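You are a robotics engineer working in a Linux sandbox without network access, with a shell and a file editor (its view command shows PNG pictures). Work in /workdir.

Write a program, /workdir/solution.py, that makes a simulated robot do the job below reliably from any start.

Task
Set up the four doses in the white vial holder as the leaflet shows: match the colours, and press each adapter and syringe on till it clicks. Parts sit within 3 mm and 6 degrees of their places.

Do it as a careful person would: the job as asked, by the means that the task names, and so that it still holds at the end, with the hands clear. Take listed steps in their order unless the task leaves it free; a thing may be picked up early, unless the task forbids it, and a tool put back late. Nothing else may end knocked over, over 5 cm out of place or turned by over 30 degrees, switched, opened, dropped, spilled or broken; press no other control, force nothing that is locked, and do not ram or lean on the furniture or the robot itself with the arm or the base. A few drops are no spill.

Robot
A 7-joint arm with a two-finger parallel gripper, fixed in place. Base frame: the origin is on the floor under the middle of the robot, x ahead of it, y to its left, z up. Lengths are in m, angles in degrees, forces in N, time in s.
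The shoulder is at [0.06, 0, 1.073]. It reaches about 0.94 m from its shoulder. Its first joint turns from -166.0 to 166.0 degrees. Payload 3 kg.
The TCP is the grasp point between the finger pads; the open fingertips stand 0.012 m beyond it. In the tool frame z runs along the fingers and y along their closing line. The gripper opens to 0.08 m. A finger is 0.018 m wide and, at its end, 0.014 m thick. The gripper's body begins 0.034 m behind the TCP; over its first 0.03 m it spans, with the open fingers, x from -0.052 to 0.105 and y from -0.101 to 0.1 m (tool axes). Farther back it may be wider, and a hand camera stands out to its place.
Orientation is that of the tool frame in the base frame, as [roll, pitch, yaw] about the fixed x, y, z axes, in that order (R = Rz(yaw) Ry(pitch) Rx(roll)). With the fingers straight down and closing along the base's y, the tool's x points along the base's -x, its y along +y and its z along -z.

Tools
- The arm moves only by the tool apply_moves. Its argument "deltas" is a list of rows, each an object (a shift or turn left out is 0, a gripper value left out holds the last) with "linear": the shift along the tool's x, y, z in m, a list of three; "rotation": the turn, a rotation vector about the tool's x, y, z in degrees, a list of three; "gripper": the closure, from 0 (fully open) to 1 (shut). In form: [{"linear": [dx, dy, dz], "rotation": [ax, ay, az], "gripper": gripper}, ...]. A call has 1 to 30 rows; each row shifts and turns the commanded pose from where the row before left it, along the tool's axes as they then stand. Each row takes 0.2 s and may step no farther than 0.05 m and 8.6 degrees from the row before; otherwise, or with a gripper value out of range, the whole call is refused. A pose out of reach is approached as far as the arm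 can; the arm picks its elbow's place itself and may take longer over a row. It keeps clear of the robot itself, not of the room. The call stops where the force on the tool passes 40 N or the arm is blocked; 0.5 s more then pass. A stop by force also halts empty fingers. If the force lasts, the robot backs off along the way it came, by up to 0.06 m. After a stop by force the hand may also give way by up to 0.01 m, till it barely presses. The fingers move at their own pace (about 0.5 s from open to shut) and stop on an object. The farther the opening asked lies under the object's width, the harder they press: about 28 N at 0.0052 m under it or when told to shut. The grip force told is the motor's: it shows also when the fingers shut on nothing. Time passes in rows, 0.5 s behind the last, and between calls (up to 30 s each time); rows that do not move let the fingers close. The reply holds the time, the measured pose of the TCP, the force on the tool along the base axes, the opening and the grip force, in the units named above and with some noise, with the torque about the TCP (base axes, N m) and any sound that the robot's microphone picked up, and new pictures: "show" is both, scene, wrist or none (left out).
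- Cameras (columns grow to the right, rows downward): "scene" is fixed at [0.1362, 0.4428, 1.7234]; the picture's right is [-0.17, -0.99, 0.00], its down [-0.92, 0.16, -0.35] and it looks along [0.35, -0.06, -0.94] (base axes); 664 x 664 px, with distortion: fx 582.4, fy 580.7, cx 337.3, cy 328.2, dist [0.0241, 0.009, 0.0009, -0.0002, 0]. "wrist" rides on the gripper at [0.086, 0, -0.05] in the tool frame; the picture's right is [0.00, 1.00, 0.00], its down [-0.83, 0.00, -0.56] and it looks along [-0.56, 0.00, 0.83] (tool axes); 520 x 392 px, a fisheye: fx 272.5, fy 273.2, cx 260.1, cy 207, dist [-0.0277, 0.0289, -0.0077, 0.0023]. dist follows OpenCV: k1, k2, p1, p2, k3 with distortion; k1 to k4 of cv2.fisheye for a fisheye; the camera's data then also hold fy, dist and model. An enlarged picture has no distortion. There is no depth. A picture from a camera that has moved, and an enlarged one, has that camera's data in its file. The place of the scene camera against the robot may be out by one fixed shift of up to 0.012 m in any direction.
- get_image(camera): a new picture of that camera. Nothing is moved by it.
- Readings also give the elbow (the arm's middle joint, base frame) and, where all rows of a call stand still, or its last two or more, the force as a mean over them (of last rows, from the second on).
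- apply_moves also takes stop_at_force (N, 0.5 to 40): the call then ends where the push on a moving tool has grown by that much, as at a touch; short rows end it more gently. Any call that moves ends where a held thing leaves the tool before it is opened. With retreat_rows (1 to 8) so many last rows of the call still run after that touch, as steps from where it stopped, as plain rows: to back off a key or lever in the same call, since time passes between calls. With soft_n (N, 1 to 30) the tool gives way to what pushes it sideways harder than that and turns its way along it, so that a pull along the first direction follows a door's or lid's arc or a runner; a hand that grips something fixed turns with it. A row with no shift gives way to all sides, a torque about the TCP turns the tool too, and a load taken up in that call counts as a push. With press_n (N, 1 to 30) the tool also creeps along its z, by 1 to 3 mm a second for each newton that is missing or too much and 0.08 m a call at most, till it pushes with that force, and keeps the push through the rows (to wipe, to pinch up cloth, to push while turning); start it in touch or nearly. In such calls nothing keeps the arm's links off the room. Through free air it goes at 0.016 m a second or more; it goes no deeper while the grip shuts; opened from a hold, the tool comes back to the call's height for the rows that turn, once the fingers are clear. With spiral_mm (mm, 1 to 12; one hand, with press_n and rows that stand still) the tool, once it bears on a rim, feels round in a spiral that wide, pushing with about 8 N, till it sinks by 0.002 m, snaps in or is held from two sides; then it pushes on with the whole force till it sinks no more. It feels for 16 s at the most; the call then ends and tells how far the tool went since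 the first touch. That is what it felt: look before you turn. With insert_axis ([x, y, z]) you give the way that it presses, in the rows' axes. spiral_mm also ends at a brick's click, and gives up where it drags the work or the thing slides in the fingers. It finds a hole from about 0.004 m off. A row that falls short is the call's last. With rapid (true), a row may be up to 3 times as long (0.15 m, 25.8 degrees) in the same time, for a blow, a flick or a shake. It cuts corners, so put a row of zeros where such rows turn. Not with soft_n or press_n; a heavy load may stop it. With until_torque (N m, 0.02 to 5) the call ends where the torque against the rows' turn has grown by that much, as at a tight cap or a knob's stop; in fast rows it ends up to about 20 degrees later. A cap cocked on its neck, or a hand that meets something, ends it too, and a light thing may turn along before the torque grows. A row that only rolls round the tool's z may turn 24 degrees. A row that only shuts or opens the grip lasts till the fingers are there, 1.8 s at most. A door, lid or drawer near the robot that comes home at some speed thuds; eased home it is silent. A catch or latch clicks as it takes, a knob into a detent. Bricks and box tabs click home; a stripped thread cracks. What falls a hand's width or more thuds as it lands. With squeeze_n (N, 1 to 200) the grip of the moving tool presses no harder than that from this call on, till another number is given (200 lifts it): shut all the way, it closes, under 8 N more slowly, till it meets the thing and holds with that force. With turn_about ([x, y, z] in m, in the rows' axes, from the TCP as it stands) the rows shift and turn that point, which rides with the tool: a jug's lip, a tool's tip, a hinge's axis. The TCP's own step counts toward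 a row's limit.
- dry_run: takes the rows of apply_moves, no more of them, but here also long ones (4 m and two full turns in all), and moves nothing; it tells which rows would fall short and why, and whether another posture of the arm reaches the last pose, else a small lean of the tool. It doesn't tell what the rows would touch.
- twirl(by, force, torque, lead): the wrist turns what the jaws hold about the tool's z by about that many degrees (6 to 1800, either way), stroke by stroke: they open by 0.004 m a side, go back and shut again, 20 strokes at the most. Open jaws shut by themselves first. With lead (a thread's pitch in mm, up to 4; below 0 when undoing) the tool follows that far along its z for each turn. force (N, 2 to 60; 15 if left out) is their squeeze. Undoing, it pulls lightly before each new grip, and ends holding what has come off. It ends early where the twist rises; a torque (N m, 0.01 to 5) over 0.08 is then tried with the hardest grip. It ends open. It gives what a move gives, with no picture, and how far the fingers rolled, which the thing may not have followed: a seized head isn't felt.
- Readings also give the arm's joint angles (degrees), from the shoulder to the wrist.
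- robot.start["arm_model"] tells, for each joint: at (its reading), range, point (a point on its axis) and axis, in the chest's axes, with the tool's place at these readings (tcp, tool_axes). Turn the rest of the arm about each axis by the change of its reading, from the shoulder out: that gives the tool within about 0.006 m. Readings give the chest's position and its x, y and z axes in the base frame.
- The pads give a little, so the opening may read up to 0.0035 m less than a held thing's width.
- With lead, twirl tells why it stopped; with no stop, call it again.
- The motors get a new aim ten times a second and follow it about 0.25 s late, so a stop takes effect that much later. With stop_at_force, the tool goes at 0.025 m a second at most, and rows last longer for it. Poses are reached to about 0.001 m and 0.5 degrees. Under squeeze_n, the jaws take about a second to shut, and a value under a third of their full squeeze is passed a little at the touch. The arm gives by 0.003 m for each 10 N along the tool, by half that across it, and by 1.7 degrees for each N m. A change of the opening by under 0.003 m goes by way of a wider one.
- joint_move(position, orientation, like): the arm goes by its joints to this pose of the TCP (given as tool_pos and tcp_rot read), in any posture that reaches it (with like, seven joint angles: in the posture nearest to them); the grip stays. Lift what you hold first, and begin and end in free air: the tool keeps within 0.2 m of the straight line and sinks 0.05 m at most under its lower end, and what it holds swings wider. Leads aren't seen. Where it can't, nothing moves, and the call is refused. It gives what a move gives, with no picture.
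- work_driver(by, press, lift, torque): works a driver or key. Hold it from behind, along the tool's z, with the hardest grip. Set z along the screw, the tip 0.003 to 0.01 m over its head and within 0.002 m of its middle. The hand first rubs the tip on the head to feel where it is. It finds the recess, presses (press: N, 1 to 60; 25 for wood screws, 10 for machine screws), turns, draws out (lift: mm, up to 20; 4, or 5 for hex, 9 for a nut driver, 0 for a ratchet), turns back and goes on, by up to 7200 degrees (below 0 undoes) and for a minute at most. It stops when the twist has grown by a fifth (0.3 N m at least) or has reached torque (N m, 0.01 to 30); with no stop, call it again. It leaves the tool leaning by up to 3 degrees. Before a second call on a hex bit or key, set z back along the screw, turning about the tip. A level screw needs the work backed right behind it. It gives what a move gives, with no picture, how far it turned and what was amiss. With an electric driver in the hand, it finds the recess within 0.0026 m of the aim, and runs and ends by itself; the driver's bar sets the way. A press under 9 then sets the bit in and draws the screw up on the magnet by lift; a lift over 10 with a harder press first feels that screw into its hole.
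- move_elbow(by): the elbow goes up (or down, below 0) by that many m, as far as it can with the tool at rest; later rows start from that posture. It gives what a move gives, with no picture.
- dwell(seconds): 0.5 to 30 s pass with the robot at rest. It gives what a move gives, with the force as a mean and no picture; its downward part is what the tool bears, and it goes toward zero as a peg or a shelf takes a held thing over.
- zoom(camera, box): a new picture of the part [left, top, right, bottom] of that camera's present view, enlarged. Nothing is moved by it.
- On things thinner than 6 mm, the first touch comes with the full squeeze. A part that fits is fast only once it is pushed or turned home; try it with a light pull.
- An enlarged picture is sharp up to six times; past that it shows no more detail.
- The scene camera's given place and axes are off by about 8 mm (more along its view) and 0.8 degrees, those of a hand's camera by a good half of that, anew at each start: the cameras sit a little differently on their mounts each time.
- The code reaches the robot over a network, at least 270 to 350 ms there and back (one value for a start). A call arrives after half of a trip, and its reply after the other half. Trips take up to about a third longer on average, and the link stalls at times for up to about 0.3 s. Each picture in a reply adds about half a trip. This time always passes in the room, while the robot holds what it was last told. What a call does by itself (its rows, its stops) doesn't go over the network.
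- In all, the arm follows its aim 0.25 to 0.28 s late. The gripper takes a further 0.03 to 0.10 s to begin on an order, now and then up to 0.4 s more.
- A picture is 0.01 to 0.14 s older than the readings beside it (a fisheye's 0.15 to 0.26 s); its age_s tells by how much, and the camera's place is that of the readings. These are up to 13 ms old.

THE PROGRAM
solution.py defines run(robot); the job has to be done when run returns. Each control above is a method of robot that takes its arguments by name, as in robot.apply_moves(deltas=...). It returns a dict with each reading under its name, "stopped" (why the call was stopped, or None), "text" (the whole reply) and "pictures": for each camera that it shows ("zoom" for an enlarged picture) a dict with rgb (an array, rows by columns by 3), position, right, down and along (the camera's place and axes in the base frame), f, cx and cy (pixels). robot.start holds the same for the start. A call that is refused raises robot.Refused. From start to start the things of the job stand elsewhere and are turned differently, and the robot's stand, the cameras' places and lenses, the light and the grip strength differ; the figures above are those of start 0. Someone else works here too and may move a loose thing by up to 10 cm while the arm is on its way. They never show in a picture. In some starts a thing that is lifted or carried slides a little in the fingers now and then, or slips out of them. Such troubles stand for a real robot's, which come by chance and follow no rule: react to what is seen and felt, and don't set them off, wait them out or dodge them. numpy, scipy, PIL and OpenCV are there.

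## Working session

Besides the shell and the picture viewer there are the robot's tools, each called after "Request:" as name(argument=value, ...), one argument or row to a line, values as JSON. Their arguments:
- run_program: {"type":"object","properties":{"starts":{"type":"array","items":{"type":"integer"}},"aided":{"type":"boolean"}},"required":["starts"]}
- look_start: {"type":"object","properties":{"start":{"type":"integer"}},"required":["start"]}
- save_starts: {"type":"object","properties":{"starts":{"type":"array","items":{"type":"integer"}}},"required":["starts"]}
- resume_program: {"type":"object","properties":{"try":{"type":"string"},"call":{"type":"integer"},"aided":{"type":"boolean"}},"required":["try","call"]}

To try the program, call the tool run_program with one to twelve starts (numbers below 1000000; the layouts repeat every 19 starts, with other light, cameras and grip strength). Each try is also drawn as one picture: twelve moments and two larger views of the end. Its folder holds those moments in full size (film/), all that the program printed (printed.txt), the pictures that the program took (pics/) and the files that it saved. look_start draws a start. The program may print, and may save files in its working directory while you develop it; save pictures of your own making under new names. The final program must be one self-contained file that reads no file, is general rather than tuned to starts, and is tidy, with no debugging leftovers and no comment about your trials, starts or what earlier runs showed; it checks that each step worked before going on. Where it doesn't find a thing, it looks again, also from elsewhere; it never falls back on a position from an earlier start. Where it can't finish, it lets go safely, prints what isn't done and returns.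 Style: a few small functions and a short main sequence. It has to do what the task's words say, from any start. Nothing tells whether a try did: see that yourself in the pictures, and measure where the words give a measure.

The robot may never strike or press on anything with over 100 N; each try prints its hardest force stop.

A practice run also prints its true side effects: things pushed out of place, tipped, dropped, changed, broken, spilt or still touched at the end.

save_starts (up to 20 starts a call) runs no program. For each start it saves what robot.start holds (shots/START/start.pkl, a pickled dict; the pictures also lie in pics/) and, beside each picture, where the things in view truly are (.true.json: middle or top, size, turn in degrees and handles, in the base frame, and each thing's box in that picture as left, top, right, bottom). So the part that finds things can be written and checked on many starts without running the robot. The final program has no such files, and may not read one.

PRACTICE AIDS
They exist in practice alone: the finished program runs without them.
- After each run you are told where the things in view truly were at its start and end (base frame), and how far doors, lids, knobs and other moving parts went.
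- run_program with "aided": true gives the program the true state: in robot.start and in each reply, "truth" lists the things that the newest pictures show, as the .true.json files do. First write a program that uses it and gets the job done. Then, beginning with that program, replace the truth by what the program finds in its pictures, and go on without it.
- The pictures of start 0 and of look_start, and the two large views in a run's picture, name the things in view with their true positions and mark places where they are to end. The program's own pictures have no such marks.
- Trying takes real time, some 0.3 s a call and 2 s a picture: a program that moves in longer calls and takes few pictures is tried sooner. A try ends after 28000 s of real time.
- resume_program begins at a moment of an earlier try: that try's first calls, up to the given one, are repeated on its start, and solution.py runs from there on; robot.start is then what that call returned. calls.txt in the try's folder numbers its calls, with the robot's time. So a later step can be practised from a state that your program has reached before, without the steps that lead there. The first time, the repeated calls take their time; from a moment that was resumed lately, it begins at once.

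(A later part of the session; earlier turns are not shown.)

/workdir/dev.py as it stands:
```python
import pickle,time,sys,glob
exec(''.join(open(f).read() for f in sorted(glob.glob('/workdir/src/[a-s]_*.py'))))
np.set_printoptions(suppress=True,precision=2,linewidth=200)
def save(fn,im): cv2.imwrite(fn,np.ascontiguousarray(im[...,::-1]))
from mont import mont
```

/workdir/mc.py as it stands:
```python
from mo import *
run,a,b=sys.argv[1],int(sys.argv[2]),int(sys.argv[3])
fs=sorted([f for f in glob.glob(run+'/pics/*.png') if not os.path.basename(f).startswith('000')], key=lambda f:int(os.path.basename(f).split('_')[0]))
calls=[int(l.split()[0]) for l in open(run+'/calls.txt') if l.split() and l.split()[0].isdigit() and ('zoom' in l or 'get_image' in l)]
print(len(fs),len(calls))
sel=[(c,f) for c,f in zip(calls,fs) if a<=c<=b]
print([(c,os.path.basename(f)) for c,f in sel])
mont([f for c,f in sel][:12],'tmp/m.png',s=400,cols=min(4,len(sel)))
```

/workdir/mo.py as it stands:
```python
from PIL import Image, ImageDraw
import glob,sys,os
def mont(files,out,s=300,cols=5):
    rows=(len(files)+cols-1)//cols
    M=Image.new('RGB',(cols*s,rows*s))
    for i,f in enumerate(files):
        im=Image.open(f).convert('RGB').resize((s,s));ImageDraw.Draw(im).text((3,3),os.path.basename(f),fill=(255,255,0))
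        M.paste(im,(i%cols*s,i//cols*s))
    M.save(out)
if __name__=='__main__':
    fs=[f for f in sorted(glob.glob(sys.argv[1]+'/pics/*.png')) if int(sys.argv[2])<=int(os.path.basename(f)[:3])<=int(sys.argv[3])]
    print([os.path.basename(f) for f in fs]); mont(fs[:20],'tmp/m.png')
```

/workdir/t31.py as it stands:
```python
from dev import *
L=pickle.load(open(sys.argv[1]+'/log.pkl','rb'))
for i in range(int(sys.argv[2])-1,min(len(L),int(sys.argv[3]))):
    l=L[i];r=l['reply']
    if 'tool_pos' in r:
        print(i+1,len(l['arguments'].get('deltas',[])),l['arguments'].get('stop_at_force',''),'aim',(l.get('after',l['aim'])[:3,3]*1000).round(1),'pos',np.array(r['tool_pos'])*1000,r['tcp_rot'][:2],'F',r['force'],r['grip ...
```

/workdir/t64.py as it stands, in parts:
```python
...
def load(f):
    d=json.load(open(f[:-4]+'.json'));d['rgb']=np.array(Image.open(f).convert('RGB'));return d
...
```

Request:
run_program(
  starts=[1041,1012,1008,1013,1018,1020,1021,1023,1024,1025,1026,1027],
  aided=true,
)

```text
start 1041: the program ran to its end; ended at 731 s after 365 calls; force stops 0; side effects: none; picture: runs/043_start1041/film.png
truly, at the start (base frame, m): neck plate middle [0.427, 0.424, 0.746], turned -41.0 degrees; blue band vial middle [0.192, 0.454, 0.775], turned 95.0 degrees; red band vial middle [0.085, 0.419, 0.775], turned 150.0 degrees; green band vial middle [0.236, 0.536, 0.775], turned -131.0 degrees; yellow band vial middle [0.191, 0.289, 0.775], turned 28.0 degrees; blue vial adapter middle [0.307, 0.296, 0.757], turned -133.0 degrees; blue band syringe middle [0.523, 0.229, 0.811], turned -50.0 degrees; red vial adapter middle [0.32, 0.239, 0.757], turned 21.0 degrees; red band syringe middle [0.439, 0.157, 0.811], turned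 -50.0 degrees; green vial adapter middle [0.123, 0.484, 0.757], turned -36.0 degrees; green band syringe middle [0.482, 0.193, 0.811], turned -50.0 degrees; yellow vial adapter middle [0.213, 0.224, 0.757], turned -142.0 degrees; yellow band syringe middle [0.394, 0.121, 0.811], turned -50.0 degrees; red tape gun middle [0.062, 0.626, 0.769], turned 55.0 degrees; brown ward carton right wall middle [-0.122, 0.761, 0.744], turned to 2.0 degrees (shut 90.0, open 0.0); brown ward carton right bottom flap middle [-0.184, 0.7, 0.744], turned to -0.0 degrees (shut 90.0, open 0.0)
truly, at the end (base frame, m): neck plate middle [0.352, 0.366, 0.799], turned -45.0 degrees; blue band vial middle [0.285, 0.432, 0.781], turned 94.0 degrees; red band vial middle [0.329, 0.389, 0.781], turned 151.0 degrees; green band vial middle [0.373, 0.344, 0.781], turned -130.0 degrees; yellow band vial middle [0.418, 0.301, 0.781], turned -123.0 degrees; blue vial adapter middle [0.285, 0.432, 0.824], turned -134.0 degrees; blue band syringe middle [0.286, 0.432, 0.897], turned -45.0 degrees; red vial adapter middle [0.329, 0.389, 0.824], turned 22.0 degrees; red band syringe middle [0.33, 0.388, 0.897], turned -45.0 degrees; green vial adapter middle [0.373, 0.344, 0.824], turned -35.0 degrees; green band syringe middle [0.374, 0.344, 0.897], turned -45.0 degrees; yellow vial adapter middle [0.418, 0.301, 0.824], turned -124.0 degrees; yellow band syringe middle [0.418, 0.301, 0.897], turned -45.0 degrees; syringe stand middle [0.46, 0.176, 0.76], turned -50.0 degrees; dose leaflet middle [0.562, 0.573, 0.873], turned -34.0 degrees
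truly, parts that move: brown ward carton right wall turns from 90 (shut) to 0 (open) degrees: 2 at the start, 2 to 2 on the way, 2 at the end; brown ward carton right bottom flap turns from 90 (shut) to 0 (open) degrees: -0 at the start, -0 to -0 on the way, -0 at the end; left spill locker door turns from 0 (shut) to 105 (open) degrees: 0 at the start, 0 to 0 on the way, 0 at the end
Trouble with the neck plate: the hand met something on its way down.
All four doses are set up.

start 1012: the program ran to its end; ended at 694 s after 354 calls; force stops 0; side effects: none; picture: runs/043_start1012/film.png
truly, at the start (base frame, m): neck plate middle [0.444, 0.51, 0.746], turned -47.0 degrees; blue band vial middle [0.137, 0.413, 0.775], turned 12.0 degrees; red band vial middle [0.162, 0.54, 0.775], turned -117.0 degrees; green band vial middle [0.284, 0.621, 0.775], turned -128.0 degrees; yellow band vial middle [0.271, 0.36, 0.775], turned -141.0 degrees; blue vial adapter middle [0.202, 0.292, 0.757], turned -136.0 degrees; blue band syringe middle [0.492, 0.271, 0.811], turned -44.0 degrees; red vial adapter middle [0.202, 0.488, 0.757], turned -58.0 degrees; red band syringe middle [0.415, 0.192, 0.811], turned -44.0 degrees; green vial adapter middle [0.196, 0.352, 0.757], turned -149.0 degrees; green band syringe middle [0.455, 0.232, 0.811], turned -44.0 degrees; yellow vial adapter middle [0.328, 0.324, 0.757], turned 16.0 degrees; yellow band syringe middle [0.375, 0.151, 0.811], turned -44.0 degrees; red tape gun middle [0.062, 0.696, 0.769], turned 55.0 degrees
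truly, at the end (base frame, m): neck plate middle [0.352, 0.436, 0.799], turned -45.0 degrees; blue band vial middle [0.285, 0.502, 0.781], turned -11.0 degrees; red band vial middle [0.328, 0.458, 0.781], turned -118.0 degrees; green band vial middle [0.373, 0.414, 0.781], turned -121.0 degrees; yellow band vial middle [0.417, 0.37, 0.781], turned -151.0 degrees; blue vial adapter middle [0.285, 0.502, 0.824], turned -134.0 degrees; blue band syringe middle [0.286, 0.501, 0.897], turned -45.0 degrees; red vial adapter middle [0.328, 0.458, 0.824], turned -58.0 degrees; red band syringe middle [0.329, 0.458, 0.897], turned -44.0 degrees; green vial adapter middle [0.373, 0.413, 0.824], turned -148.0 degrees; green band syringe middle [0.373, 0.413, 0.897], turned -44.0 degrees; yellow vial adapter middle [0.418, 0.37, 0.824], turned 16.0 degrees; yellow band syringe middle [0.418, 0.37, 0.897], turned -44.0 degrees; syringe stand middle [0.434, 0.212, 0.76], turned -44.0 degrees
truly, parts that move: left spill locker door turns from 0 (shut) to 105 (open) degrees: 0 at the start, 0 to 0 on the way, 0 at the end; brown ward carton right wall turns from 90 (shut) to 0 (open) degrees: 2 at the start, 2 to 2 on the way, 2 at the end
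Trouble with the vial of dose 1: it is no longer where it was seen.
All four doses are set up.

start 1008: the program ran to its end; ended at 637 s after 332 calls; force stops 0; side effects: none; picture: runs/043_start1008/film.png
truly, at the start (base frame, m): neck plate middle [0.441, 0.655, 0.746], turned -41.0 degrees; blue band vial middle [0.117, 0.679, 0.775], turned 132.0 degrees; red band vial middle [0.328, 0.469, 0.775], turned -81.0 degrees; green band vial middle [0.263, 0.776, 0.775], turned 166.0 degrees; yellow band vial middle [0.191, 0.716, 0.775], turned -128.0 degrees; blue vial adapter middle [0.338, 0.359, 0.757], turned -32.0 degrees; blue band syringe middle [0.553, 0.492, 0.811], turned -47.0 degrees; red vial adapter middle [0.265, 0.566, 0.757], turned 99.0 degrees; red band syringe middle [0.473, 0.415, 0.811], turned -47.0 degrees; green vial adapter middle [0.23, 0.614, 0.757], turned -27.0 degrees; green band syringe middle [0.514, 0.453, 0.811], turned -47.0 degrees; yellow vial adapter middle [0.18, 0.507, 0.757], turned 91.0 degrees; yellow band syringe middle [0.431, 0.376, 0.811], turned -47.0 degrees; syringe stand middle [0.492, 0.434, 0.76], turned -47.0 degrees
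truly, at the end (base frame, m): neck plate middle [0.352, 0.578, 0.799], turned 135.0 degrees; blue band vial middle [0.285, 0.643, 0.781], turned 131.0 degrees; red band vial middle [0.329, 0.599, 0.781], turned -80.0 degrees; green band vial middle [0.374, 0.556, 0.781], turned 177.0 degrees; yellow band vial middle [0.418, 0.511, 0.781], turned 102.0 degrees; blue vial adapter middle [0.285, 0.643, 0.824], turned -33.0 degrees; blue band syringe middle [0.286, 0.642, 0.897], turned -45.0 degrees; red vial adapter middle [0.329, 0.599, 0.824], turned 104.0 degrees; red band syringe middle [0.329, 0.6, 0.897], turned -45.0 degrees; green vial adapter middle [0.374, 0.556, 0.824], turned -24.0 degrees; green band syringe middle [0.374, 0.555, 0.897], turned -45.0 degrees; yellow vial adapter middle [0.418, 0.511, 0.824], turned 132.0 degrees; yellow band syringe middle [0.418, 0.511, 0.897], turned -45.0 degrees; syringe stand middle [0.492, 0.434, 0.76], turned -46.0 degrees
truly, parts that move: left spill locker door turns from 0 (shut) to 105 (open) degrees: 0 at the start, 0 to 0 on the way, 0 at the end; brown ward carton right wall turns from 90 (shut) to 0 (open) degrees: 2 at the start, 2 to 2 on the way, 2 at the end; brown ward carton right bottom flap turns from 90 (shut) to 0 (open) degrees: -0 at the start, -0 to -0 on the way, -0 at the end
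All four doses are set up.

start 1013: the program ran to its end; ended at 697 s after 350 calls; force stops 0; side effects: none; picture: runs/043_start1013/film.png
truly, at the start (base frame, m): neck plate middle [0.526, 0.537, 0.746], turned -43.0 degrees; blue band vial middle [0.253, 0.382, 0.775], turned -90.0 degrees; red band vial middle [0.31, 0.741, 0.775], turned 144.0 degrees; green band vial middle [0.214, 0.608, 0.775], turned -141.0 degrees; yellow band vial middle [0.357, 0.284, 0.775], turned -97.0 degrees; blue vial adapter middle [0.221, 0.53, 0.757], turned -73.0 degrees; blue band syringe middle [0.566, 0.381, 0.811], turned -44.0 degrees; red vial adapter middle [0.312, 0.431, 0.757], turned -29.0 degrees; red band syringe middle [0.49, 0.301, 0.811], turned -44.0 degrees; green vial adapter middle [0.143, 0.529, 0.757], turned -87.0 degrees; green band syringe middle [0.529, 0.341, 0.811], turned -44.0 degrees; yellow vial adapter middle [0.183, 0.455, 0.757], turned 109.0 degrees; yellow band syringe middle [0.45, 0.26, 0.811], turned -44.0 degrees; syringe stand middle [0.508, 0.321, 0.76], turned -44.0 degrees
truly, at the end (base frame, m): neck plate middle [0.387, 0.472, 0.799], turned -45.0 degrees; blue band vial middle [0.32, 0.537, 0.781], turned -22.0 degrees; red band vial middle [0.364, 0.494, 0.781], turned 145.0 degrees; green band vial middle [0.408, 0.45, 0.781], turned -141.0 degrees; yellow band vial middle [0.452, 0.406, 0.781], turned -126.0 degrees; blue vial adapter middle [0.321, 0.537, 0.824], turned -75.0 degrees; blue band syringe middle [0.321, 0.537, 0.897], turned -45.0 degrees; red vial adapter middle [0.364, 0.494, 0.824], turned -28.0 degrees; red band syringe middle [0.365, 0.494, 0.897], turned -45.0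 degrees; green vial adapter middle [0.408, 0.45, 0.824], turned -87.0 degrees; green band syringe middle [0.409, 0.45, 0.897], turned -45.0 degrees; yellow vial adapter middle [0.452, 0.406, 0.824], turned 60.0 degrees; yellow band syringe middle [0.453, 0.406, 0.897], turned -45.0 degrees; syringe stand middle [0.508, 0.321, 0.76], turned -44.0 degrees
truly, parts that move: left spill locker door turns from 0 (shut) to 105 (open) degrees: 0 at the start, 0 to 0 on the way, 0 at the end; brown ward carton right top flap turns from 90 (shut) to 0 (open) degrees: -0 at the start, -0 to -0 on the way, -0 at the end; brown ward carton right wall turns from 90 (shut) to 0 (open) degrees: 2 at the start, 2 to 2 on the way, 2 at the end; brown ward carton right bottom flap turns from 90 (shut) to 0 (open) degrees: -0 at the start, -0 to -0 on the way, -0 at the end
Trouble with the vial of dose 1: it is no longer where it was seen.
All four doses are set up.

start 1018: the program ran to its end; ended at 642 s after 332 calls; force stops 0; side effects: none; picture: runs/043_start1018/film.png
truly, at the start (base frame, m): neck plate middle [0.463, 0.535, 0.746], turned -43.0 degrees; blue band vial middle [0.345, 0.773, 0.775], turned -1.0 degrees; red band vial middle [0.12, 0.555, 0.775], turned 93.0 degrees; green band vial middle [0.238, 0.48, 0.775], turned -51.0 degrees; yellow band vial middle [0.094, 0.475, 0.775], turned -179.0 degrees; blue vial adapter middle [0.275, 0.677, 0.757], turned 34.0 degrees; blue band syringe middle [0.619, 0.401, 0.811], turned -47.0 degrees; red vial adapter middle [0.351, 0.414, 0.757], turned -93.0 degrees; red band syringe middle [0.539, 0.325, 0.811], turned -47.0 degrees; green vial adapter middle [0.251, 0.6, 0.757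], turned -75.0 degrees; green band syringe middle [0.58, 0.363, 0.811], turned -47.0 degrees; yellow vial adapter middle [0.391, 0.261, 0.757], turned -55.0 degrees; yellow band syringe middle [0.497, 0.286, 0.811], turned -47.0 degrees; syringe stand middle [0.558, 0.344, 0.76], turned -47.0 degrees
truly, at the end (base frame, m): neck plate middle [0.388, 0.472, 0.799], turned -45.0 degrees; blue band vial middle [0.32, 0.536, 0.781], turned 30.0 degrees; red band vial middle [0.365, 0.495, 0.781], turned 93.0 degrees; green band vial middle [0.408, 0.45, 0.781], turned -52.0 degrees; yellow band vial middle [0.452, 0.405, 0.781], turned 40.0 degrees; blue vial adapter middle [0.32, 0.536, 0.824], turned 35.0 degrees; blue band syringe middle [0.321, 0.536, 0.897], turned -44.0 degrees; red vial adapter middle [0.365, 0.494, 0.824], turned -95.0 degrees; red band syringe middle [0.366, 0.494, 0.897], turned -45.0 degrees; green vial adapter middle [0.408, 0.45, 0.824], turned -76.0 degrees; green band syringe middle [0.409, 0.45, 0.897], turned -45.0 degrees; yellow vial adapter middle [0.452, 0.405, 0.824], turned -55.0 degrees; yellow band syringe middle [0.453, 0.405, 0.897], turned -45.0 degrees; syringe stand middle [0.558, 0.344, 0.76], turned -47.0 degrees
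truly, parts that move: left spill locker door turns from 0 (shut) to 105 (open) degrees: 0 at the start, 0 to 0 on the way, 0 at the end; brown ward carton right top flap turns from 90 (shut) to 0 (open) degrees: -0 at the start, -0 to -0 on the way, -0 at the end; brown ward carton right bottom flap turns from 90 (shut) to 0 (open) degrees: -0 at the start, -0 to -0 on the way, -0 at the end; brown ward carton right wall turns from 90 (shut) to 0 (open) degrees: 2 at the start, 2 to 2 on the way, 2 at the end
All four doses are set up.

start 1020: the program ran to its end; ended at 691 s after 340 calls; force stops 0; side effects: none; picture: runs/043_start1020/film.png
truly, at the start (base frame, m): neck plate middle [0.428, 0.452, 0.746], turned -43.0 degrees; blue band vial middle [0.116, 0.476, 0.775], turned 68.0 degrees; red band vial middle [0.073, 0.417, 0.775], turned 145.0 degrees; green band vial middle [0.263, 0.597, 0.775], turned 19.0 degrees; yellow band vial middle [0.188, 0.316, 0.775], turned 132.0 degrees; blue vial adapter middle [0.147, 0.396, 0.757], turned -102.0 degrees; blue band syringe middle [0.56, 0.288, 0.811], turned -39.0 degrees; red vial adapter middle [0.373, 0.242, 0.757], turned -42.0 degrees; red band syringe middle [0.491, 0.201, 0.811], turned -39.0 degrees; green vial adapter middle [0.333, 0.303, 0.757], turned -178.0 degrees; green band syringe middle [0.527, 0.245, 0.811], turned -39.0 degrees; yellow vial adapter middle [0.292, 0.166, 0.757], turned -85.0 degrees; yellow band syringe middle [0.455, 0.157, 0.811], turned -39.0 degrees; dose leaflet middle [0.556, 0.558, 0.873], turned -47.0 degrees; syringe stand middle [0.507, 0.223, 0.76], turned -39.0 degrees
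truly, at the end (base frame, m): neck plate middle [0.352, 0.366, 0.799], turned -45.0 degrees; blue band vial middle [0.286, 0.432, 0.781], turned 68.0 degrees; red band vial middle [0.33, 0.388, 0.781], turned 146.0 degrees; green band vial middle [0.373, 0.344, 0.781], turned 19.0 degrees; yellow band vial middle [0.417, 0.3, 0.781], turned -18.0 degrees; blue vial adapter middle [0.286, 0.432, 0.824], turned -100.0 degrees; blue band syringe middle [0.286, 0.433, 0.897], turned -46.0 degrees; red vial adapter middle [0.33, 0.388, 0.824], turned -40.0 degrees; red band syringe middle [0.33, 0.388, 0.897], turned -45.0 degrees; green vial adapter middle [0.373, 0.344, 0.824], turned -177.0 degrees; green band syringe middle [0.374, 0.344, 0.897], turned -45.0 degrees; yellow vial adapter middle [0.417, 0.3, 0.824], turned -124.0 degrees; yellow band syringe middle [0.417, 0.3, 0.897], turned -45.0 degrees; syringe stand middle [0.508, 0.223, 0.76], turned -39.0 degrees; dose leaflet middle [0.556, 0.558, 0.873], turned -47.0 degrees
truly, parts that move: left spill locker door turns from 0 (shut) to 105 (open) degrees: 0 at the start, 0 to 0 on the way, 0 at the end; brown ward carton right wall turns from 90 (shut) to 0 (open) degrees: 2 at the start, 2 to 2 on the way, 2 at the end; brown ward carton right bottom flap turns from 90 (shut) to 0 (open) degrees: -0 at the start, -0 to -0 on the way, -0 at the end; brown ward carton right top flap turns from 90 (shut) to 0 (open) degrees: -0 at the start, -0 to -0 on the way, -0 at the end
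All four doses are set up.

start 1021: the program ran to its end; ended at 649 s after 333 calls; force stops 0; side effects: none; picture: runs/043_start1021/film.png
truly, at the start (base frame, m): neck plate middle [0.532, 0.605, 0.746], turned -42.0 degrees; blue band vial middle [0.284, 0.327, 0.775], turned -1.0 degrees; red band vial middle [0.262, 0.426, 0.775], turned 131.0 degrees; green band vial middle [0.308, 0.712, 0.775], turned 108.0 degrees; yellow band vial middle [0.205, 0.625, 0.775], turned 69.0 degrees; blue vial adapter middle [0.461, 0.351, 0.757], turned 105.0 degrees; blue band syringe middle [0.58, 0.368, 0.811], turned -41.0 degrees; red vial adapter middle [0.308, 0.497, 0.757], turned 48.0 degrees; red band syringe middle [0.509, 0.284, 0.811], turned -41.0 degrees; green vial adapter middle [0.263, 0.575, 0.757], turned 172.0 degrees; green band syringe middle [0.546, 0.326, 0.811], turned -41.0 degrees; yellow vial adapter middle [0.157, 0.572, 0.757], turned -17.0 degrees; yellow band syringe middle [0.471, 0.241, 0.811], turned -41.0 degrees; syringe stand middle [0.526, 0.305, 0.76], turned -41.0 degrees
truly, at the end (base frame, m): neck plate middle [0.422, 0.508, 0.799], turned -45.0 degrees; blue band vial middle [0.356, 0.573, 0.781], turned -1.0 degrees; red band vial middle [0.4, 0.529, 0.781], turned 131.0 degrees; green band vial middle [0.444, 0.485, 0.781], turned 109.0 degrees; yellow band vial middle [0.487, 0.441, 0.781], turned -81.0 degrees; blue vial adapter middle [0.356, 0.573, 0.824], turned 102.0 degrees; blue band syringe middle [0.357, 0.573, 0.897], turned -45.0 degrees; red vial adapter middle [0.4, 0.529, 0.824], turned 48.0 degrees; red band syringe middle [0.401, 0.529, 0.897], turned -45.0 degrees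; green vial adapter middle [0.444, 0.485, 0.824], turned 171.0 degrees; green band syringe middle [0.444, 0.485, 0.897], turned -45.0 degrees; yellow vial adapter middle [0.487, 0.441, 0.824], turned -26.0 degrees; yellow band syringe middle [0.488, 0.441, 0.897], turned -44.0 degrees; syringe stand middle [0.526, 0.305, 0.76], turned -41.0 degrees
truly, parts that move: left spill locker door turns from 0 (shut) to 105 (open) degrees: 0 at the start, 0 to 0 on the way, 0 at the end; brown ward carton right wall turns from 90 (shut) to 0 (open) degrees: 2 at the start, 2 to 2 on the way, 2 at the end; brown ward carton right bottom flap turns from 90 (shut) to 0 (open) degrees: -0 at the start, -0 to -0 on the way, -0 at the end
All four doses are set up.

start 1023: the program ran to its end; ended at 644 s after 336 calls; force stops 0; side effects: none; picture: runs/043_start1023/film.png
truly, at the start (base frame, m): neck plate middle [0.371, 0.565, 0.746], turned -45.0 degrees; blue band vial middle [0.002, 0.483, 0.775], turned 74.0 degrees; red band vial middle [0.069, 0.558, 0.775], turned -19.0 degrees; green band vial middle [0.169, 0.62, 0.775], turned -25.0 degrees; yellow band vial middle [0.144, 0.338, 0.775], turned -105.0 degrees; blue vial adapter middle [0.262, 0.397, 0.757], turned -54.0 degrees; blue band syringe middle [0.51, 0.387, 0.811], turned -42.0 degrees; red vial adapter middle [0.227, 0.465, 0.757], turned -7.0 degrees; red band syringe middle [0.436, 0.305, 0.811], turned -42.0 degrees; green vial adapter middle [0.12, 0.423, 0.757], turned 141.0 degrees; green band syringe middle [0.474, 0.346, 0.811], turned -42.0 degrees; yellow vial adapter middle [0.323, 0.338, 0.757], turned 166.0 degrees; yellow band syringe middle [0.397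, 0.263, 0.811], turned -42.0 degrees; syringe stand middle [0.453, 0.325, 0.76], turned -42.0 degrees; left spill locker door middle [0.807, 0.262, 0.925], turned to 0.0 degrees (shut 0.0, open 105.0)
truly, at the end (base frame, m): neck plate middle [0.316, 0.472, 0.799], turned -45.0 degrees; blue band vial middle [0.25, 0.537, 0.781], turned 74.0 degrees; red band vial middle [0.294, 0.493, 0.781], turned -20.0 degrees; green band vial middle [0.337, 0.45, 0.781], turned -24.0 degrees; yellow band vial middle [0.381, 0.406, 0.781], turned 106.0 degrees; blue vial adapter middle [0.25, 0.537, 0.824], turned -54.0 degrees; blue band syringe middle [0.251, 0.537, 0.897], turned -45.0 degrees; red vial adapter middle [0.294, 0.493, 0.824], turned -8.0 degrees; red band syringe middle [0.295, 0.493, 0.897], turned -45.0 degrees; green vial adapter middle [0.337, 0.45, 0.824], turned 142.0 degrees; green band syringe middle [0.338, 0.45, 0.897], turned -45.0 degrees; yellow vial adapter middle [0.381, 0.406, 0.824], turned 159.0 degrees; yellow band syringe middle [0.382, 0.406, 0.897], turned -44.0 degrees; syringe stand middle [0.453, 0.325, 0.76], turned -42.0 degrees
truly, parts that move: left spill locker door turns from 0 (shut) to 105 (open) degrees: 0 at the start, 0 to 0 on the way, 0 at the end; brown ward carton right bottom flap turns from 90 (shut) to 0 (open) degrees: -0 at the start, -0 to -0 on the way, -0 at the end; brown ward carton right wall turns from 90 (shut) to 0 (open) degrees: 2 at the start, 2 to 2 on the way, 2 at the end
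All four doses are set up.

start 1024: the program ran to its end; ended at 870 s after 467 calls; force stops 0; side effects: dk green syringe is still touched; dk yellow syringe is still touched; picture: runs/043_start1024/film.png
truly, at the start (base frame, m): neck plate middle [0.427, 0.453, 0.746], turned -43.0 degrees; blue band vial middle [0.243, 0.53, 0.775], turned 133.0 degrees; red band vial middle [0.121, 0.487, 0.775], turned -74.0 degrees; green band vial middle [0.274, 0.6, 0.775], turned -180.0 degrees; yellow band vial middle [0.2, 0.468, 0.775], turned -37.0 degrees; blue vial adapter middle [0.277, 0.315, 0.757], turned 31.0 degrees; blue band syringe middle [0.559, 0.29, 0.811], turned -41.0 degrees; red vial adapter middle [0.293, 0.253, 0.757], turned 180.0 degrees; red band syringe middle [0.488, 0.205, 0.811], turned -41.0 degrees; green vial adapter middle [0.211, 0.279, 0.757], turned -127.0 degrees; green band syringe middle [0.525, 0.248, 0.811], turned -41.0 degrees; yellow vial adapter middle [0.193, 0.391, 0.757], turned 58.0 degrees; yellow band syringe middle [0.45, 0.162, 0.811], turned -41.0 degrees; syringe stand middle [0.505, 0.226, 0.76], turned -40.0 degrees; left spill locker door middle [0.842, 0.156, 0.925], turned to 0.0 degrees (shut 0.0, open 105.0)
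truly, at the end (base frame, m): neck plate middle [0.252, 0.279, 0.765], turned -61.0 degrees; blue band vial middle [0.224, 0.371, 0.763], turned 120.0 degrees; red band vial middle [0.252, 0.315, 0.765], turned -61.0 degrees; green band vial middle [0.282, 0.263, 0.764], turned 113.0 degrees; yellow band vial middle [0.313, 0.206, 0.764], turned 110.0 degrees; blue vial adapter middle [0.183, 0.35, 0.763], turned -55.0 degrees; blue band syringe middle [0.112, 0.31, 0.748], turned -55.0 degrees; red vial adapter middle [0.214, 0.295, 0.76], turned 109.0 degrees; red band syringe middle [0.149, 0.262, 0.752], turned -64.0 degrees; green vial adapter middle [0.244, 0.242, 0.761], turned -28.0 degrees; green band syringe middle [0.18, 0.207, 0.754], turned -62.0 degrees; yellow vial adapter middle [0.272, 0.189, 0.761], turned 124.0 degrees; yellow band syringe middle [0.206, 0.158, 0.755], turned -62.0 degrees; red tape gun middle [0.062, 0.626, 0.769], turned 55.0 degrees
truly, parts that move: left spill locker door turns from 0 (shut) to 105 (open) degrees: 0 at the start, 0 to 0 on the way, 0 at the end; brown ward carton right wall turns from 90 (shut) to 0 (open) degrees: 2 at the start, 2 to 2 on the way, 2 at the end; brown ward carton right bottom flap turns from 90 (shut) to 0 (open) degrees: -0 at the start, -0 to -0 on the way, -0 at the end
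Setting again: the syringe of dose 1, the syringe of dose 2, the syringe of dose 3, the syringe of dose 4
Trouble with the syringe of dose 1: it was not found standing.
Trouble with the syringe of dose 1: it was not found standing.
Trouble with the syringe of dose 1: it was not found standing.
Trouble with the syringe of dose 1: it was not found standing.
Trouble with the syringe of dose 1: it was not found standing.
Trouble with the syringe of dose 1: it was not found standing.
Stopped: the syringe of dose 1 could not be set. Not done: the syringe of dose 1, the syringe of dose 2, the syringe of dose 3, the syringe of dose 4

start 1025: the program ran to its end; ended at 606 s after 311 calls; force stops 0; side effects: none; picture: runs/043_start1025/film.png
truly, at the start (base frame, m): neck plate middle [0.438, 0.614, 0.746], turned -56.0 degrees; blue band vial middle [0.271, 0.623, 0.775], turned 16.0 degrees; red band vial middle [0.354, 0.339, 0.775], turned -11.0 degrees; green band vial middle [0.22, 0.547, 0.775], turned 108.0 degrees; yellow band vial middle [0.127, 0.484, 0.775], turned 111.0 degrees; blue vial adapter middle [0.31, 0.444, 0.757], turned -158.0 degrees; blue band syringe middle [0.587, 0.399, 0.811], turned -34.0 degrees; red vial adapter middle [0.242, 0.392, 0.757], turned -41.0 degrees; red band syringe middle [0.526, 0.307, 0.811], turned -34.0 degrees; green vial adapter middle [0.415, 0.181, 0.757], turned -17.0 degrees; green band syringe middle [0.557, 0.354, 0.811], turned -34.0 degrees; yellow vial adapter middle [0.379, 0.256, 0.757], turned 118.0 degrees; yellow band syringe middle [0.493, 0.26, 0.811], turned -34.0 degrees; syringe stand middle [0.54, 0.33, 0.76], turned -34.0 degrees
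truly, at the end (base frame, m): neck plate middle [0.387, 0.471, 0.799], turned -45.0 degrees; blue band vial middle [0.321, 0.537, 0.781], turned 15.0 degrees; red band vial middle [0.365, 0.494, 0.781], turned -11.0 degrees; green band vial middle [0.409, 0.449, 0.781], turned 107.0 degrees; yellow band vial middle [0.452, 0.406, 0.781], turned -39.0 degrees; blue vial adapter middle [0.321, 0.537, 0.824], turned -159.0 degrees; blue band syringe middle [0.322, 0.537, 0.897], turned -46.0 degrees; red vial adapter middle [0.365, 0.494, 0.824], turned -39.0 degrees; red band syringe middle [0.365, 0.494, 0.897], turned -45.0 degrees; green vial adapter middle [0.409, 0.449, 0.824], turned -18.0 degrees; green band syringe middle [0.41, 0.449, 0.897], turned -45.0 degrees; yellow vial adapter middle [0.452, 0.406, 0.824], turned 87.0 degrees; yellow band syringe middle [0.453, 0.406, 0.897], turned -45.0 degrees; syringe stand middle [0.54, 0.33, 0.76], turned -34.0 degrees
truly, parts that move: left spill locker door turns from 0 (shut) to 105 (open) degrees: 0 at the start, 0 to 0 on the way, 0 at the end; brown ward carton right bottom flap turns from 90 (shut) to 0 (open) degrees: -0 at the start, -0 to -0 on the way, -0 at the end
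All four doses are set up.

start 1026: the program ran to its end; ended at 536 s after 229 calls; force stops 0; side effects: none; picture: runs/043_start1026/film.png
truly, at the start (base frame, m): neck plate middle [0.534, 0.578, 0.746], turned -44.0 degrees; blue band vial middle [0.343, 0.455, 0.775], turned -144.0 degrees; red band vial middle [0.198, 0.53, 0.775], turned -67.0 degrees; green band vial middle [0.389, 0.726, 0.775], turned -62.0 degrees; yellow band vial middle [0.278, 0.63, 0.775], turned -23.0 degrees; blue vial adapter middle [0.355, 0.345, 0.757], turned -53.0 degrees; blue band syringe middle [0.682, 0.402, 0.811], turned -51.0 degrees; red vial adapter middle [0.306, 0.529, 0.757], turned 39.0 degrees; red band syringe middle [0.597, 0.332, 0.811], turned -51.0 degrees; green vial adapter middle [0.43, 0.264, 0.757], turned 114.0 degrees; green band syringe middle [0.64, 0.367, 0.811], turned -51.0 degrees; yellow vial adapter middle [0.502, 0.145, 0.757], turned 25.0 degrees; yellow band syringe middle [0.551, 0.297, 0.811], turned -51.0 degrees
truly, at the end (base frame, m): neck plate middle [0.504, 0.527, 0.746], turned -44.0 degrees; blue band vial middle [0.391, 0.537, 0.781], turned -145.0 degrees; red band vial middle [0.435, 0.493, 0.781], turned -68.0 degrees; green band vial middle [0.479, 0.45, 0.781], turned -61.0 degrees; yellow band vial middle [0.523, 0.406, 0.781], turned 175.0 degrees; blue vial adapter middle [0.355, 0.345, 0.757], turned -53.0 degrees; blue band syringe middle [0.682, 0.402, 0.811], turned -51.0 degrees; red vial adapter middle [0.306, 0.529, 0.757], turned 39.0 degrees; red band syringe middle [0.597, 0.332, 0.811], turned -51.0 degrees; green vial adapter middle [0.43, 0.264, 0.757], turned 114.0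 degrees; green band syringe middle [0.64, 0.367, 0.811], turned -51.0 degrees; yellow vial adapter middle [0.502, 0.145, 0.757], turned 25.0 degrees; yellow band syringe middle [0.551, 0.297, 0.811], turned -51.0 degrees; red tape gun middle [0.168, 0.732, 0.769], turned 55.0 degrees
truly, parts that move: left spill locker door turns from 0 (shut) to 105 (open) degrees: 0 at the start, 0 to 0 on the way, 0 at the end; brown ward carton right bottom flap turns from 90 (shut) to 0 (open) degrees: -0 at the start, -0 to -0 on the way, -0 at the end; brown ward carton right wall turns from 90 (shut) to 0 (open) degrees: 2 at the start, 2 to 2 on the way, 2 at the end; brown ward carton right top flap turns from 90 (shut) to 0 (open) degrees: -0 at the start, -0 to -0 on the way, -0 at the end
Trouble with the neck plate: it slipped out.
Trouble with the neck plate: it was not found standing.
Trouble with the neck plate: it was not found standing.
Trouble with the neck plate: it was not found standing.
Trouble with the neck plate: it was not found standing.
Trouble with the neck plate: it was not found standing.
Stopped: the neck plate could not be set. Not done: the neck plate, the adapter of dose 1, the adapter of dose 2, the adapter of dose 3, the adapter of dose 4, the syringe of dose 1, the syringe of dose 2, the syringe of dose 3, the syringe of dose 4

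start 1027: the program ran to its end; ended at 730 s after 353 calls; force stops 0; side effects: none; picture: runs/043_start1027/film.png
truly, at the start (base frame, m): neck plate middle [0.441, 0.655, 0.746], turned -41.0 degrees; blue band vial middle [0.117, 0.679, 0.775], turned 132.0 degrees; red band vial middle [0.328, 0.469, 0.775], turned -81.0 degrees; green band vial middle [0.263, 0.776, 0.775], turned 166.0 degrees; yellow band vial middle [0.191, 0.716, 0.775], turned -128.0 degrees; blue vial adapter middle [0.338, 0.359, 0.757], turned -32.0 degrees; blue band syringe middle [0.553, 0.492, 0.811], turned -47.0 degrees; red vial adapter middle [0.265, 0.566, 0.757], turned 99.0 degrees; red band syringe middle [0.473, 0.415, 0.811], turned -47.0 degrees; green vial adapter middle [0.23, 0.614, 0.757], turned -27.0 degrees; green band syringe middle [0.514, 0.453, 0.811], turned -47.0 degrees; yellow vial adapter middle [0.18, 0.507, 0.757], turned 91.0 degrees; yellow band syringe middle [0.431, 0.376, 0.811], turned -47.0 degrees
truly, at the end (base frame, m): neck plate middle [0.351, 0.578, 0.799], turned -45.0 degrees; blue band vial middle [0.285, 0.644, 0.781], turned 132.0 degrees; red band vial middle [0.329, 0.6, 0.781], turned -70.0 degrees; green band vial middle [0.373, 0.556, 0.781], turned 165.0 degrees; yellow band vial middle [0.417, 0.512, 0.781], turned 102.0 degrees; blue vial adapter middle [0.285, 0.644, 0.824], turned -33.0 degrees; blue band syringe middle [0.286, 0.644, 0.897], turned -45.0 degrees; red vial adapter middle [0.329, 0.6, 0.824], turned 101.0 degrees; red band syringe middle [0.33, 0.6, 0.897], turned -45.0 degrees; green vial adapter middle [0.373, 0.556, 0.824], turned -26.0 degrees; green band syringe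 middle [0.374, 0.557, 0.897], turned -45.0 degrees; yellow vial adapter middle [0.417, 0.512, 0.824], turned 132.0 degrees; yellow band syringe middle [0.417, 0.512, 0.897], turned -45.0 degrees; syringe stand middle [0.493, 0.434, 0.76], turned -47.0 degrees
truly, parts that move: left spill locker door turns from 0 (shut) to 105 (open) degrees: 0 at the start, 0 to 0 on the way, 0 at the end; brown ward carton right wall turns from 90 (shut) to 0 (open) degrees: 2 at the start, 2 to 2 on the way, 2 at the end; brown ward carton right bottom flap turns from 90 (shut) to 0 (open) degrees: -0 at the start, -0 to -0 on the way, -0 at the end
Trouble with the neck plate: it is no longer where it was seen.
All four doses are set up.
```

```bash
cd /workdir; python rep.py runs/043_* | cut -c1-200; grep -n -A60 "pick syringe 3" runs/043_start1024/notes.txt | head -30; tail -32 runs/043_start1026/notes.txt | cut -c1-150 | head -0; sed -n '/seated vial 3/,$p' runs/043_start1026/notes.txt | grep -v -E "stock (adapter|syringe)" | head -40
```

```text
043_start1008 OK worst [np.float64(1.7), 1] calls 332 t 637.1
   [196]   held 0.0140 0.7300 [ 3.9 -0.2  4.7] tilt -0.6 yaw 0.0 [ 4.  0. -3.]
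   extra presses 1
043_start1012 OK worst [np.float64(1.7), 1] calls 354 t 693.6
   [27] blue band vial moved [ 81. -19.   0.] tilt 0 (last seen 26)
   [28] TROUBLE vial 0 it is no longer where it was seen
   [56]   held 0.0187 0.9300 [-0.8  0.4 -8.3] tilt 0.2 yaw 0.0 [0. 0. 4.]
   extra presses 1
043_start1013 OK worst [np.float64(1.1), 1] calls 350 t 697.0
   [25] blue band vial moved [ 8. 92.  0.] tilt 0 (last seen 24)
   [26] TROUBLE vial 0 it is no longer where it was seen
   extra presses 1
043_start1018 OK worst [np.float64(2.0), 1] calls 332 t 642.2
   [195]   held 0.0145 0.8000 [ 3.7 -0.1  4. ] tilt -0.4 yaw 0.0 [ 4.  0. -3.]
   extra presses 1
043_start1020 OK worst [np.float64(1.0), 1] calls 340 t 691.1
   [182]   held 0.0144 0.7800 [ 4.  -0.1  4. ] tilt -0.3 yaw 0.0 [ 4.  0. -3.]
   [242]   held 0.0141 0.7700 [3.1 0.4 4.3] tilt -0.5 yaw -0.0 [ 4.  0. -3.]
   extra presses 1
043_start1021 OK worst [np.float64(1.5), 1] calls 333 t 649.1
   extra presses 1
043_start1023 OK worst [np.float64(1.4), 1] calls 336 t 644.3
   extra presses 1
043_start1024 BAD ['blue band vial 88mm 94deg', 'red band vial 108mm 96deg', 'green band vial 123mm 95deg'] worst [np.float64(291.4), 96] calls 467 t 870.2
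   [358] neck plate moved [-7. -5. 22.] tilt 10 (last seen 357)
   [358] blue band vial moved [-1.  0.  6.] tilt 4 (last seen 357)
   [358] red band vial moved [-3. -1. 15.] tilt 10 (last seen 357)
   [358] green band vial moved [-5. -7. 25.] tilt 10 (last seen 357)
   [358] blue vial adapter moved [-4.  0.  7.] tilt 5 (last seen 357)
   [358] blue band syringe moved [-11.  -1.   6.] tilt 5 (last seen 357)
   [342]   held 0.0097 0.9100 [  0.    1.5 -13.2] tilt -0.1 yaw -6.3 [ 0.  0. 13.]
   [352] NOTE came along 1.5000 [1.0, 0.1, -0.8]
   [354] NOTE came along 1.5000 [-0.9, 1.2, 0.1]
   [356] NOTE came along 3 [1.4, 0.8, -0.8]
   [359] HEARD pop, thud
   [363] NOTE amiss [Part(kind='syringe', colour=0), Part(kind='syringe', colour=1), Part(kind='syringe', colour=2), Part(kind='syringe', colour=3)]
   [379] TROUBLE syringe 0 it was not found standing
   [395] TROUBLE syringe 0 it was not found standing
   [413] TROUBLE syringe 0 it was not found standing
   [430] TROUBLE syringe 0 it was not found standing
   [448] TROUBLE syringe 0 it was not found standing
   [464] TROUBLE syringe 0 it was not found standing
   extra presses 4
043_start1025 OK worst [np.float64(1.0), 1] calls 311 t 605.6
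043_start1026 BAD ['neck plate 89mm 180deg', 'blue vial adapter 207mm 0deg', 'red vial adapter 150mm 0deg'] worst [np.float64(331.6), 180] calls 229 t 536.3
   [146] neck plate moved [ 67.  32. -76.] tilt 180 (last seen 145)
   [146] STOP stopped in row 7: the held thing left the tool; the commanded pose is now the measured one
   [146] TROUBLE plate None it slipped out
   [162] TROUBLE plate None it was not found standing
   [178] TROUBLE plate None it was not found standing
   [194] TROUBLE plate None it was not found standing
   [210] TROUBLE plate None it was not found standing
   [226] TROUBLE plate None it was not found standing
043_start1027 OK worst [np.float64(1.3), 1] calls 353 t 729.5
   [113] neck plate moved [-27.  77.   0.] tilt 0 (last seen 112)
   [114] TROUBLE plate None it is no longer where it was seen
   [233]   held 0.0132 0.7300 [-1.9 -0.1  1. ] tilt 7.3 yaw 0.1 [ 0.  0. -3.]
   extra presses 1
043_start1041 OK worst [np.float64(1.6), 1] calls 365 t 730.6
   [120] TROUBLE plate None the hand met something on its way down
   extra presses 1
170:[331] pick syringe 3 5 0 0 0.0630
171-[333]   hover 0.8393 [ 0.1  0.3 -0.3] 0.3000
172-[340]   held 0.0101 0.9600 [ 1.4 -0.1 -0.6] tilt -0.8 yaw -1.4 [0. 0. 0.]
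173-[341]   weight [-0.28, -0.13, -0.23]
174-[342]   held 0.0097 0.9100 [  0.    1.5 -13.2] tilt -0.1 yaw -6.3 [ 0.  0. 13.]
175-[342]   carry 7 0.0394
176-[344]   held 0.0097 0.9300 [-0.   0.5  0. ] tilt 0.0 yaw -2.0 [0. 0. 0.]
177-[347]   over [-0.2  0.5]
178-[349]   held 0.0097 0.9100 [-0.1  0.1  0.2] tilt 0.2 yaw -0.4 [0. 0. 0.]
179-[349]   pressed [ 0.6 -0.  -0.7] 0.1000 ['snap']
180-[352] NOTE came along 1.5000 [1.0, 0.1, -0.8]
181-[354] NOTE came along 1.5000 [-0.9, 1.2, 0.1]
182-[356] NOTE came along 3 [1.4, 0.8, -0.8]
183-[359] HEARD pop, thud
184-[363]   seated syringe 0 0.1700 0.0032
185-[363]   seated syringe 1 0.1800 0.0062
186-[363]   seated syringe 2 0.0900 0.0077
187-[363]   seated syringe 3 0.1500 0.0058
188-[363] NOTE amiss [Part(kind='syringe', colour=0), Part(kind='syringe', colour=1), Part(kind='syringe', colour=2), Part(kind='syringe', colour=3)]
189-[379]   stock syringe 0 [0.39, 0.35]
190-[379]   stock syringe 1 [0.34, 0.35]
191-[379]   stock syringe 2 [0.3, 0.32]
192-[379]   stock syringe 3 [0.41, 0.4]
193-[379] TROUBLE syringe 0 it was not found standing
194-[395]   stock syringe 0 [0.4, 0.36]
195-[395]   stock syringe 1 [0.35, 0.35]
196-[395]   stock syringe 2 [0.3, 0.31]
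197-[395]   stock syringe 3 [0.42, 0.41]
198-[395] TROUBLE syringe 0 it was not found standing
199-[413]   stock syringe 0 [0.4, 0.37]
[109]   seated vial 3 0.7000 0.0021
[111] plate 0.9728 [534.  577.9 740. ] -43.7761 [-1.5 -0.3  0. ]
[111]   across 0.0001
[111]   along 0.0087 -89 0 [ 0.  -0.  17.5]
[113]   hoverplate 0.9568 [-0.   0.1  0. ] -0.0031
[120]   held 0.0427 0.6900 [ 0.5 -0.  -0.3] tilt -0.2 yaw 0.1 [0. 0. 0.]
[121]   weight [-0.21, -0.19, -1.53]
[122]   held 0.0427 0.6800 [-0.  -0.2  0.1] tilt -0.0 yaw -0.0 [0. 0. 0.]
[122]   parking [ -0.  123.8   0. ] 0.0026
[122]   carry -90 0.0119
[124]   held 0.0427 0.6200 [ 0.1 -0.2  0.1] tilt -0.0 yaw -0.0 [0. 0. 0.]
[127]   over [-0.1  0.3]
[129]   held 0.0427 0.6400 [-0.   0.1 -0. ] tilt 0.0 yaw 0.0 [0. 0. 0.]
[129]   pressed [ 0.2 -0.   0.3] 0.1000 []
[133] plate 0.8152 [436.5 494.4 804.5] -45.1866 [0.7 0.4 0. ]
[133]   across 0.0125
[136]   hoverplate 0.8070 [ 0.   0.3 -0. ] 0.0281
[143]   held 0.0508 0.7400 [0.1 0.3 0.5] tilt -0.3 yaw -0.1 [0. 0. 0.]
[144]   weight [0.04, -0.17, -1.23]
[145]   held 0.0508 0.7000 [0.1 0.  0.1] tilt 0.2 yaw -0.0 [0. 0. 0.]
[145]   carry 0 0.0148
[146] STOP stopped in row 7: the held thing left the tool; the commanded pose is now the measured one
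[146] TROUBLE plate None it slipped out
[162]   stock plate None [0.3, 0.14, 0.14]
[162] TROUBLE plate None it was not found standing
[178]   stock plate None [0.33, 0.15, 0.12]
[178] TROUBLE plate None it was not found standing
[194]   stock plate None [0.31, 0.18, 0.13]
[194] TROUBLE plate None it was not found standing
[210]   stock plate None [0.26, 0.19, 0.16]
[210] TROUBLE plate None it was not found standing
[226]   stock plate None [0.32, 0.14, 0.14]
[226] TROUBLE plate None it was not found standing
```

```bash
cd /workdir; python t31.py runs/043_start1024 339 360; python - <<'E'
import pickle
L=pickle.load(open('/workdir/runs/043_start1024/log.pkl','rb'))
for i in range(338,360):
    print(i+1,[(t['centre'],t['yaw'],t['tilt']) for t in L[i]['reply'].get('truth',[]) if t['name'] in('yellow band syringe','yellow band vial')])
E
python mc.py runs/043_start1024 339 352; grep -h -E "held 0.0(09|10).* \[.*-1[0-9]\.[0-9]\]" runs/0[234]*/notes.txt -H | cut -c1-150
```

```text
339 1  aim [450.3 162.4 854.7] pos [450.7 162.5 854.3] [179.9, -0.2] F [-0.8, 0.7, -0.2] 0.0101 41.9  
341 9  aim [450.3 162.4 904.7] pos [449.4 163.2 902.9] [179.9, -0.2] F [-0.5, 0.2, -0.1] 0.0097 42.2  
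343 15  aim [417.4 300.7 981.3] pos [416.9 301.9 980.4] [179.5, 0.4] F [0.1, -0.3, -0.5] 0.0097 42.0  
345 2 5 aim [417.3 300.8 975.7] pos [417.1 300.1 975.7] [179.0, 0.4] F [-0.1, 0.4, 0.2] 0.0097 42.4  
346 2 5 aim [417.3 300.8 971. ] pos [418.8 300.6 970.9] [178.9, 0.4] F [0.5, -1.4, 0.0] 0.0097 42.2  
347 2 5 aim [417.3 300.8 966.3] pos [417.1 301.3 966.6] [179.4, 0.2] F [0.0, 0.2, 0.0] 0.0097 41.8  
348 11 12 aim [417.7 300.7 953.4] pos [417.7 300.7 953.4] [178.9, 0.2] F [-0.4, -0.2, 1.2] 0.0097 41.8 stopped in row 8: the force on the tool changed by as much a snap
350 1  aim [417.3 300.8 951.9] pos [417.3 300.6 953.7] [179.1, 0.2] F [0.1, -0.1, 4.6] 0.0097 42.7  
351 1  aim [417.3 300.8 951.9] pos [417.5 300.7 953.7] [179.2, 0.2] F [0.6, 0.4, -0.9] 0.0474 0.1  
352 9 1.5 aim [417.7 300.8 953.7] pos [417.7 300.8 953.7] [179.2, 0.2] F [1.0, 0.1, -0.8] 0.0474 0.0 stopped in row 2: the force on the tool changed by as much a 
353 2 8 aim [417.3 300.8 951.9] pos [417.  300.6 953.4] [178.8, 0.3] F [0.7, 0.1, 3.7] 0.0475 0.0  
354 9 1.5 aim [416.9 300.5 953.5] pos [416.9 300.5 953.5] [178.9, 0.4] F [-0.9, 1.2, 0.1] 0.0474 0.1 stopped in row 2: the force on the tool changed by as much a 
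355 2 8 aim [417.3 300.8 951.9] pos [416.2 301.6 953.3] [179.0, 0.2] F [-0.7, 0.4, 3.7] 0.0475 0.0  
356 9 3 aim [416.2 300.5 953.4] pos [416.2 300.5 953.4] [179.1, 0.3] F [1.4, 0.8, -0.8] 0.0474 0.1 stopped in row 2: the force on the tool changed by as much a 
357 2 8 aim [417.3 300.8 951.9] pos [417.6 301.6 953.3] [179.1, 0.3] F [1.3, 1.0, 4.2] 0.0475 0.1  
358 9 20 aim [417.3 300.8 991.9] pos [417.8 300.7 991. ] [179.1, 0.4] F [0.0, 0.7, -3.1] 0.0475 0.0  
359 20  aim [ 237.9  338.  1010. ] pos [ 239.3  336.8 1009.6] [179.8, 10.0] F [0.1, 0.2, 0.1] 0.0797 0.0  pop, thud
339 [([0.417, 0.3, 0.781], 174.0, 0), ([0.451, 0.162, 0.811], -41.0, 0)]
340 [([0.417, 0.3, 0.781], 174.0, 0), ([0.451, 0.162, 0.811], -41.0, 0)]
341 [([0.417, 0.3, 0.781], 174.0, 0), ([0.45, 0.163, 0.846], -50.0, 1)]
342 [([0.417, 0.3, 0.781], 174.0, 0), ([0.45, 0.163, 0.846], -50.0, 1)]
343 [([0.417, 0.3, 0.781], 174.0, 0), ([0.417, 0.302, 0.924], -48.0, 1)]
344 [([0.417, 0.3, 0.781], 174.0, 0), ([0.417, 0.302, 0.924], -48.0, 1)]
345 [([0.417, 0.3, 0.781], 174.0, 0), ([0.417, 0.3, 0.919], -46.0, 1)]
346 [([0.417, 0.3, 0.781], 174.0, 0), ([0.418, 0.301, 0.914], -46.0, 1)]
347 [([0.417, 0.3, 0.781], 174.0, 0), ([0.417, 0.301, 0.91], -46.0, 0)]
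348 [([0.417, 0.301, 0.781], 174.0, 0), ([0.417, 0.301, 0.897], -46.0, 1)]
349 [([0.417, 0.301, 0.781], 174.0, 0), ([0.417, 0.301, 0.897], -46.0, 0)]
350 [([0.416, 0.3, 0.78], 174.0, 0), ([0.417, 0.3, 0.897], -46.0, 0)]
351 [([0.416, 0.299, 0.782], 174.0, 5), ([0.41, 0.29, 0.898], -46.0, 5)]
352 [([0.416, 0.299, 0.782], 174.0, 5), ([0.41, 0.29, 0.898], -46.0, 5)]
353 [([0.416, 0.298, 0.782], 173.0, 5), ([0.41, 0.29, 0.898], -46.0, 6)]
354 [([0.416, 0.298, 0.782], 173.0, 5), ([0.409, 0.29, 0.898], -46.0, 6)]
355 [([0.416, 0.299, 0.782], 174.0, 4), ([0.409, 0.291, 0.898], -46.0, 5)]
356 [([0.416, 0.299, 0.782], 174.0, 4), ([0.409, 0.29, 0.898], -46.0, 6)]
357 [([0.416, 0.299, 0.782], 174.0, 4), ([0.41, 0.291, 0.898], -46.0, 5)]
358 [([0.406, 0.29, 0.818], 174.0, 1), ([0.407, 0.287, 0.935], -46.0, 2)]
359 [([0.313, 0.206, 0.764], 109.0, 94), ([0.206, 0.158, 0.755], -62.0, 95)]
360 [([0.313, 0.206, 0.764], 109.0, 94), ([0.206, 0.158, 0.755], -62.0, 95)]
140 140
[(340, '381_zoom.png'), (342, '383_zoom.png'), (344, '386_zoom.png'), (349, '391_zoom.png')]
runs/023_start57/notes.txt:[276]   held 0.0097 0.9400 [  0.4   0.8 -11.9] tilt -0.2 [0. 0. 8.]
runs/036_start89/notes.txt:[299]   held 0.0099 0.9000 [  2.    0.7 -11.6] tilt -1.0 yaw 8.7 [ 0.  0. 13.]
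runs/039_start1012/notes.txt:[299]   held 0.0100 0.9200 [  0.3   0.5 -11.5] tilt -0.2 yaw -2.1 [0. 0. 8.]
runs/039_start1041/notes.txt:[279]   held 0.0100 0.9200 [ -0.5   2.  -12.7] tilt 0.2 yaw -9.8 [ 0.  0. 13.]
runs/043_start1024/notes.txt:[342]   held 0.0097 0.9100 [  0.    1.5 -13.2] tilt -0.1 yaw -6.3 [ 0.  0. 13.]
```

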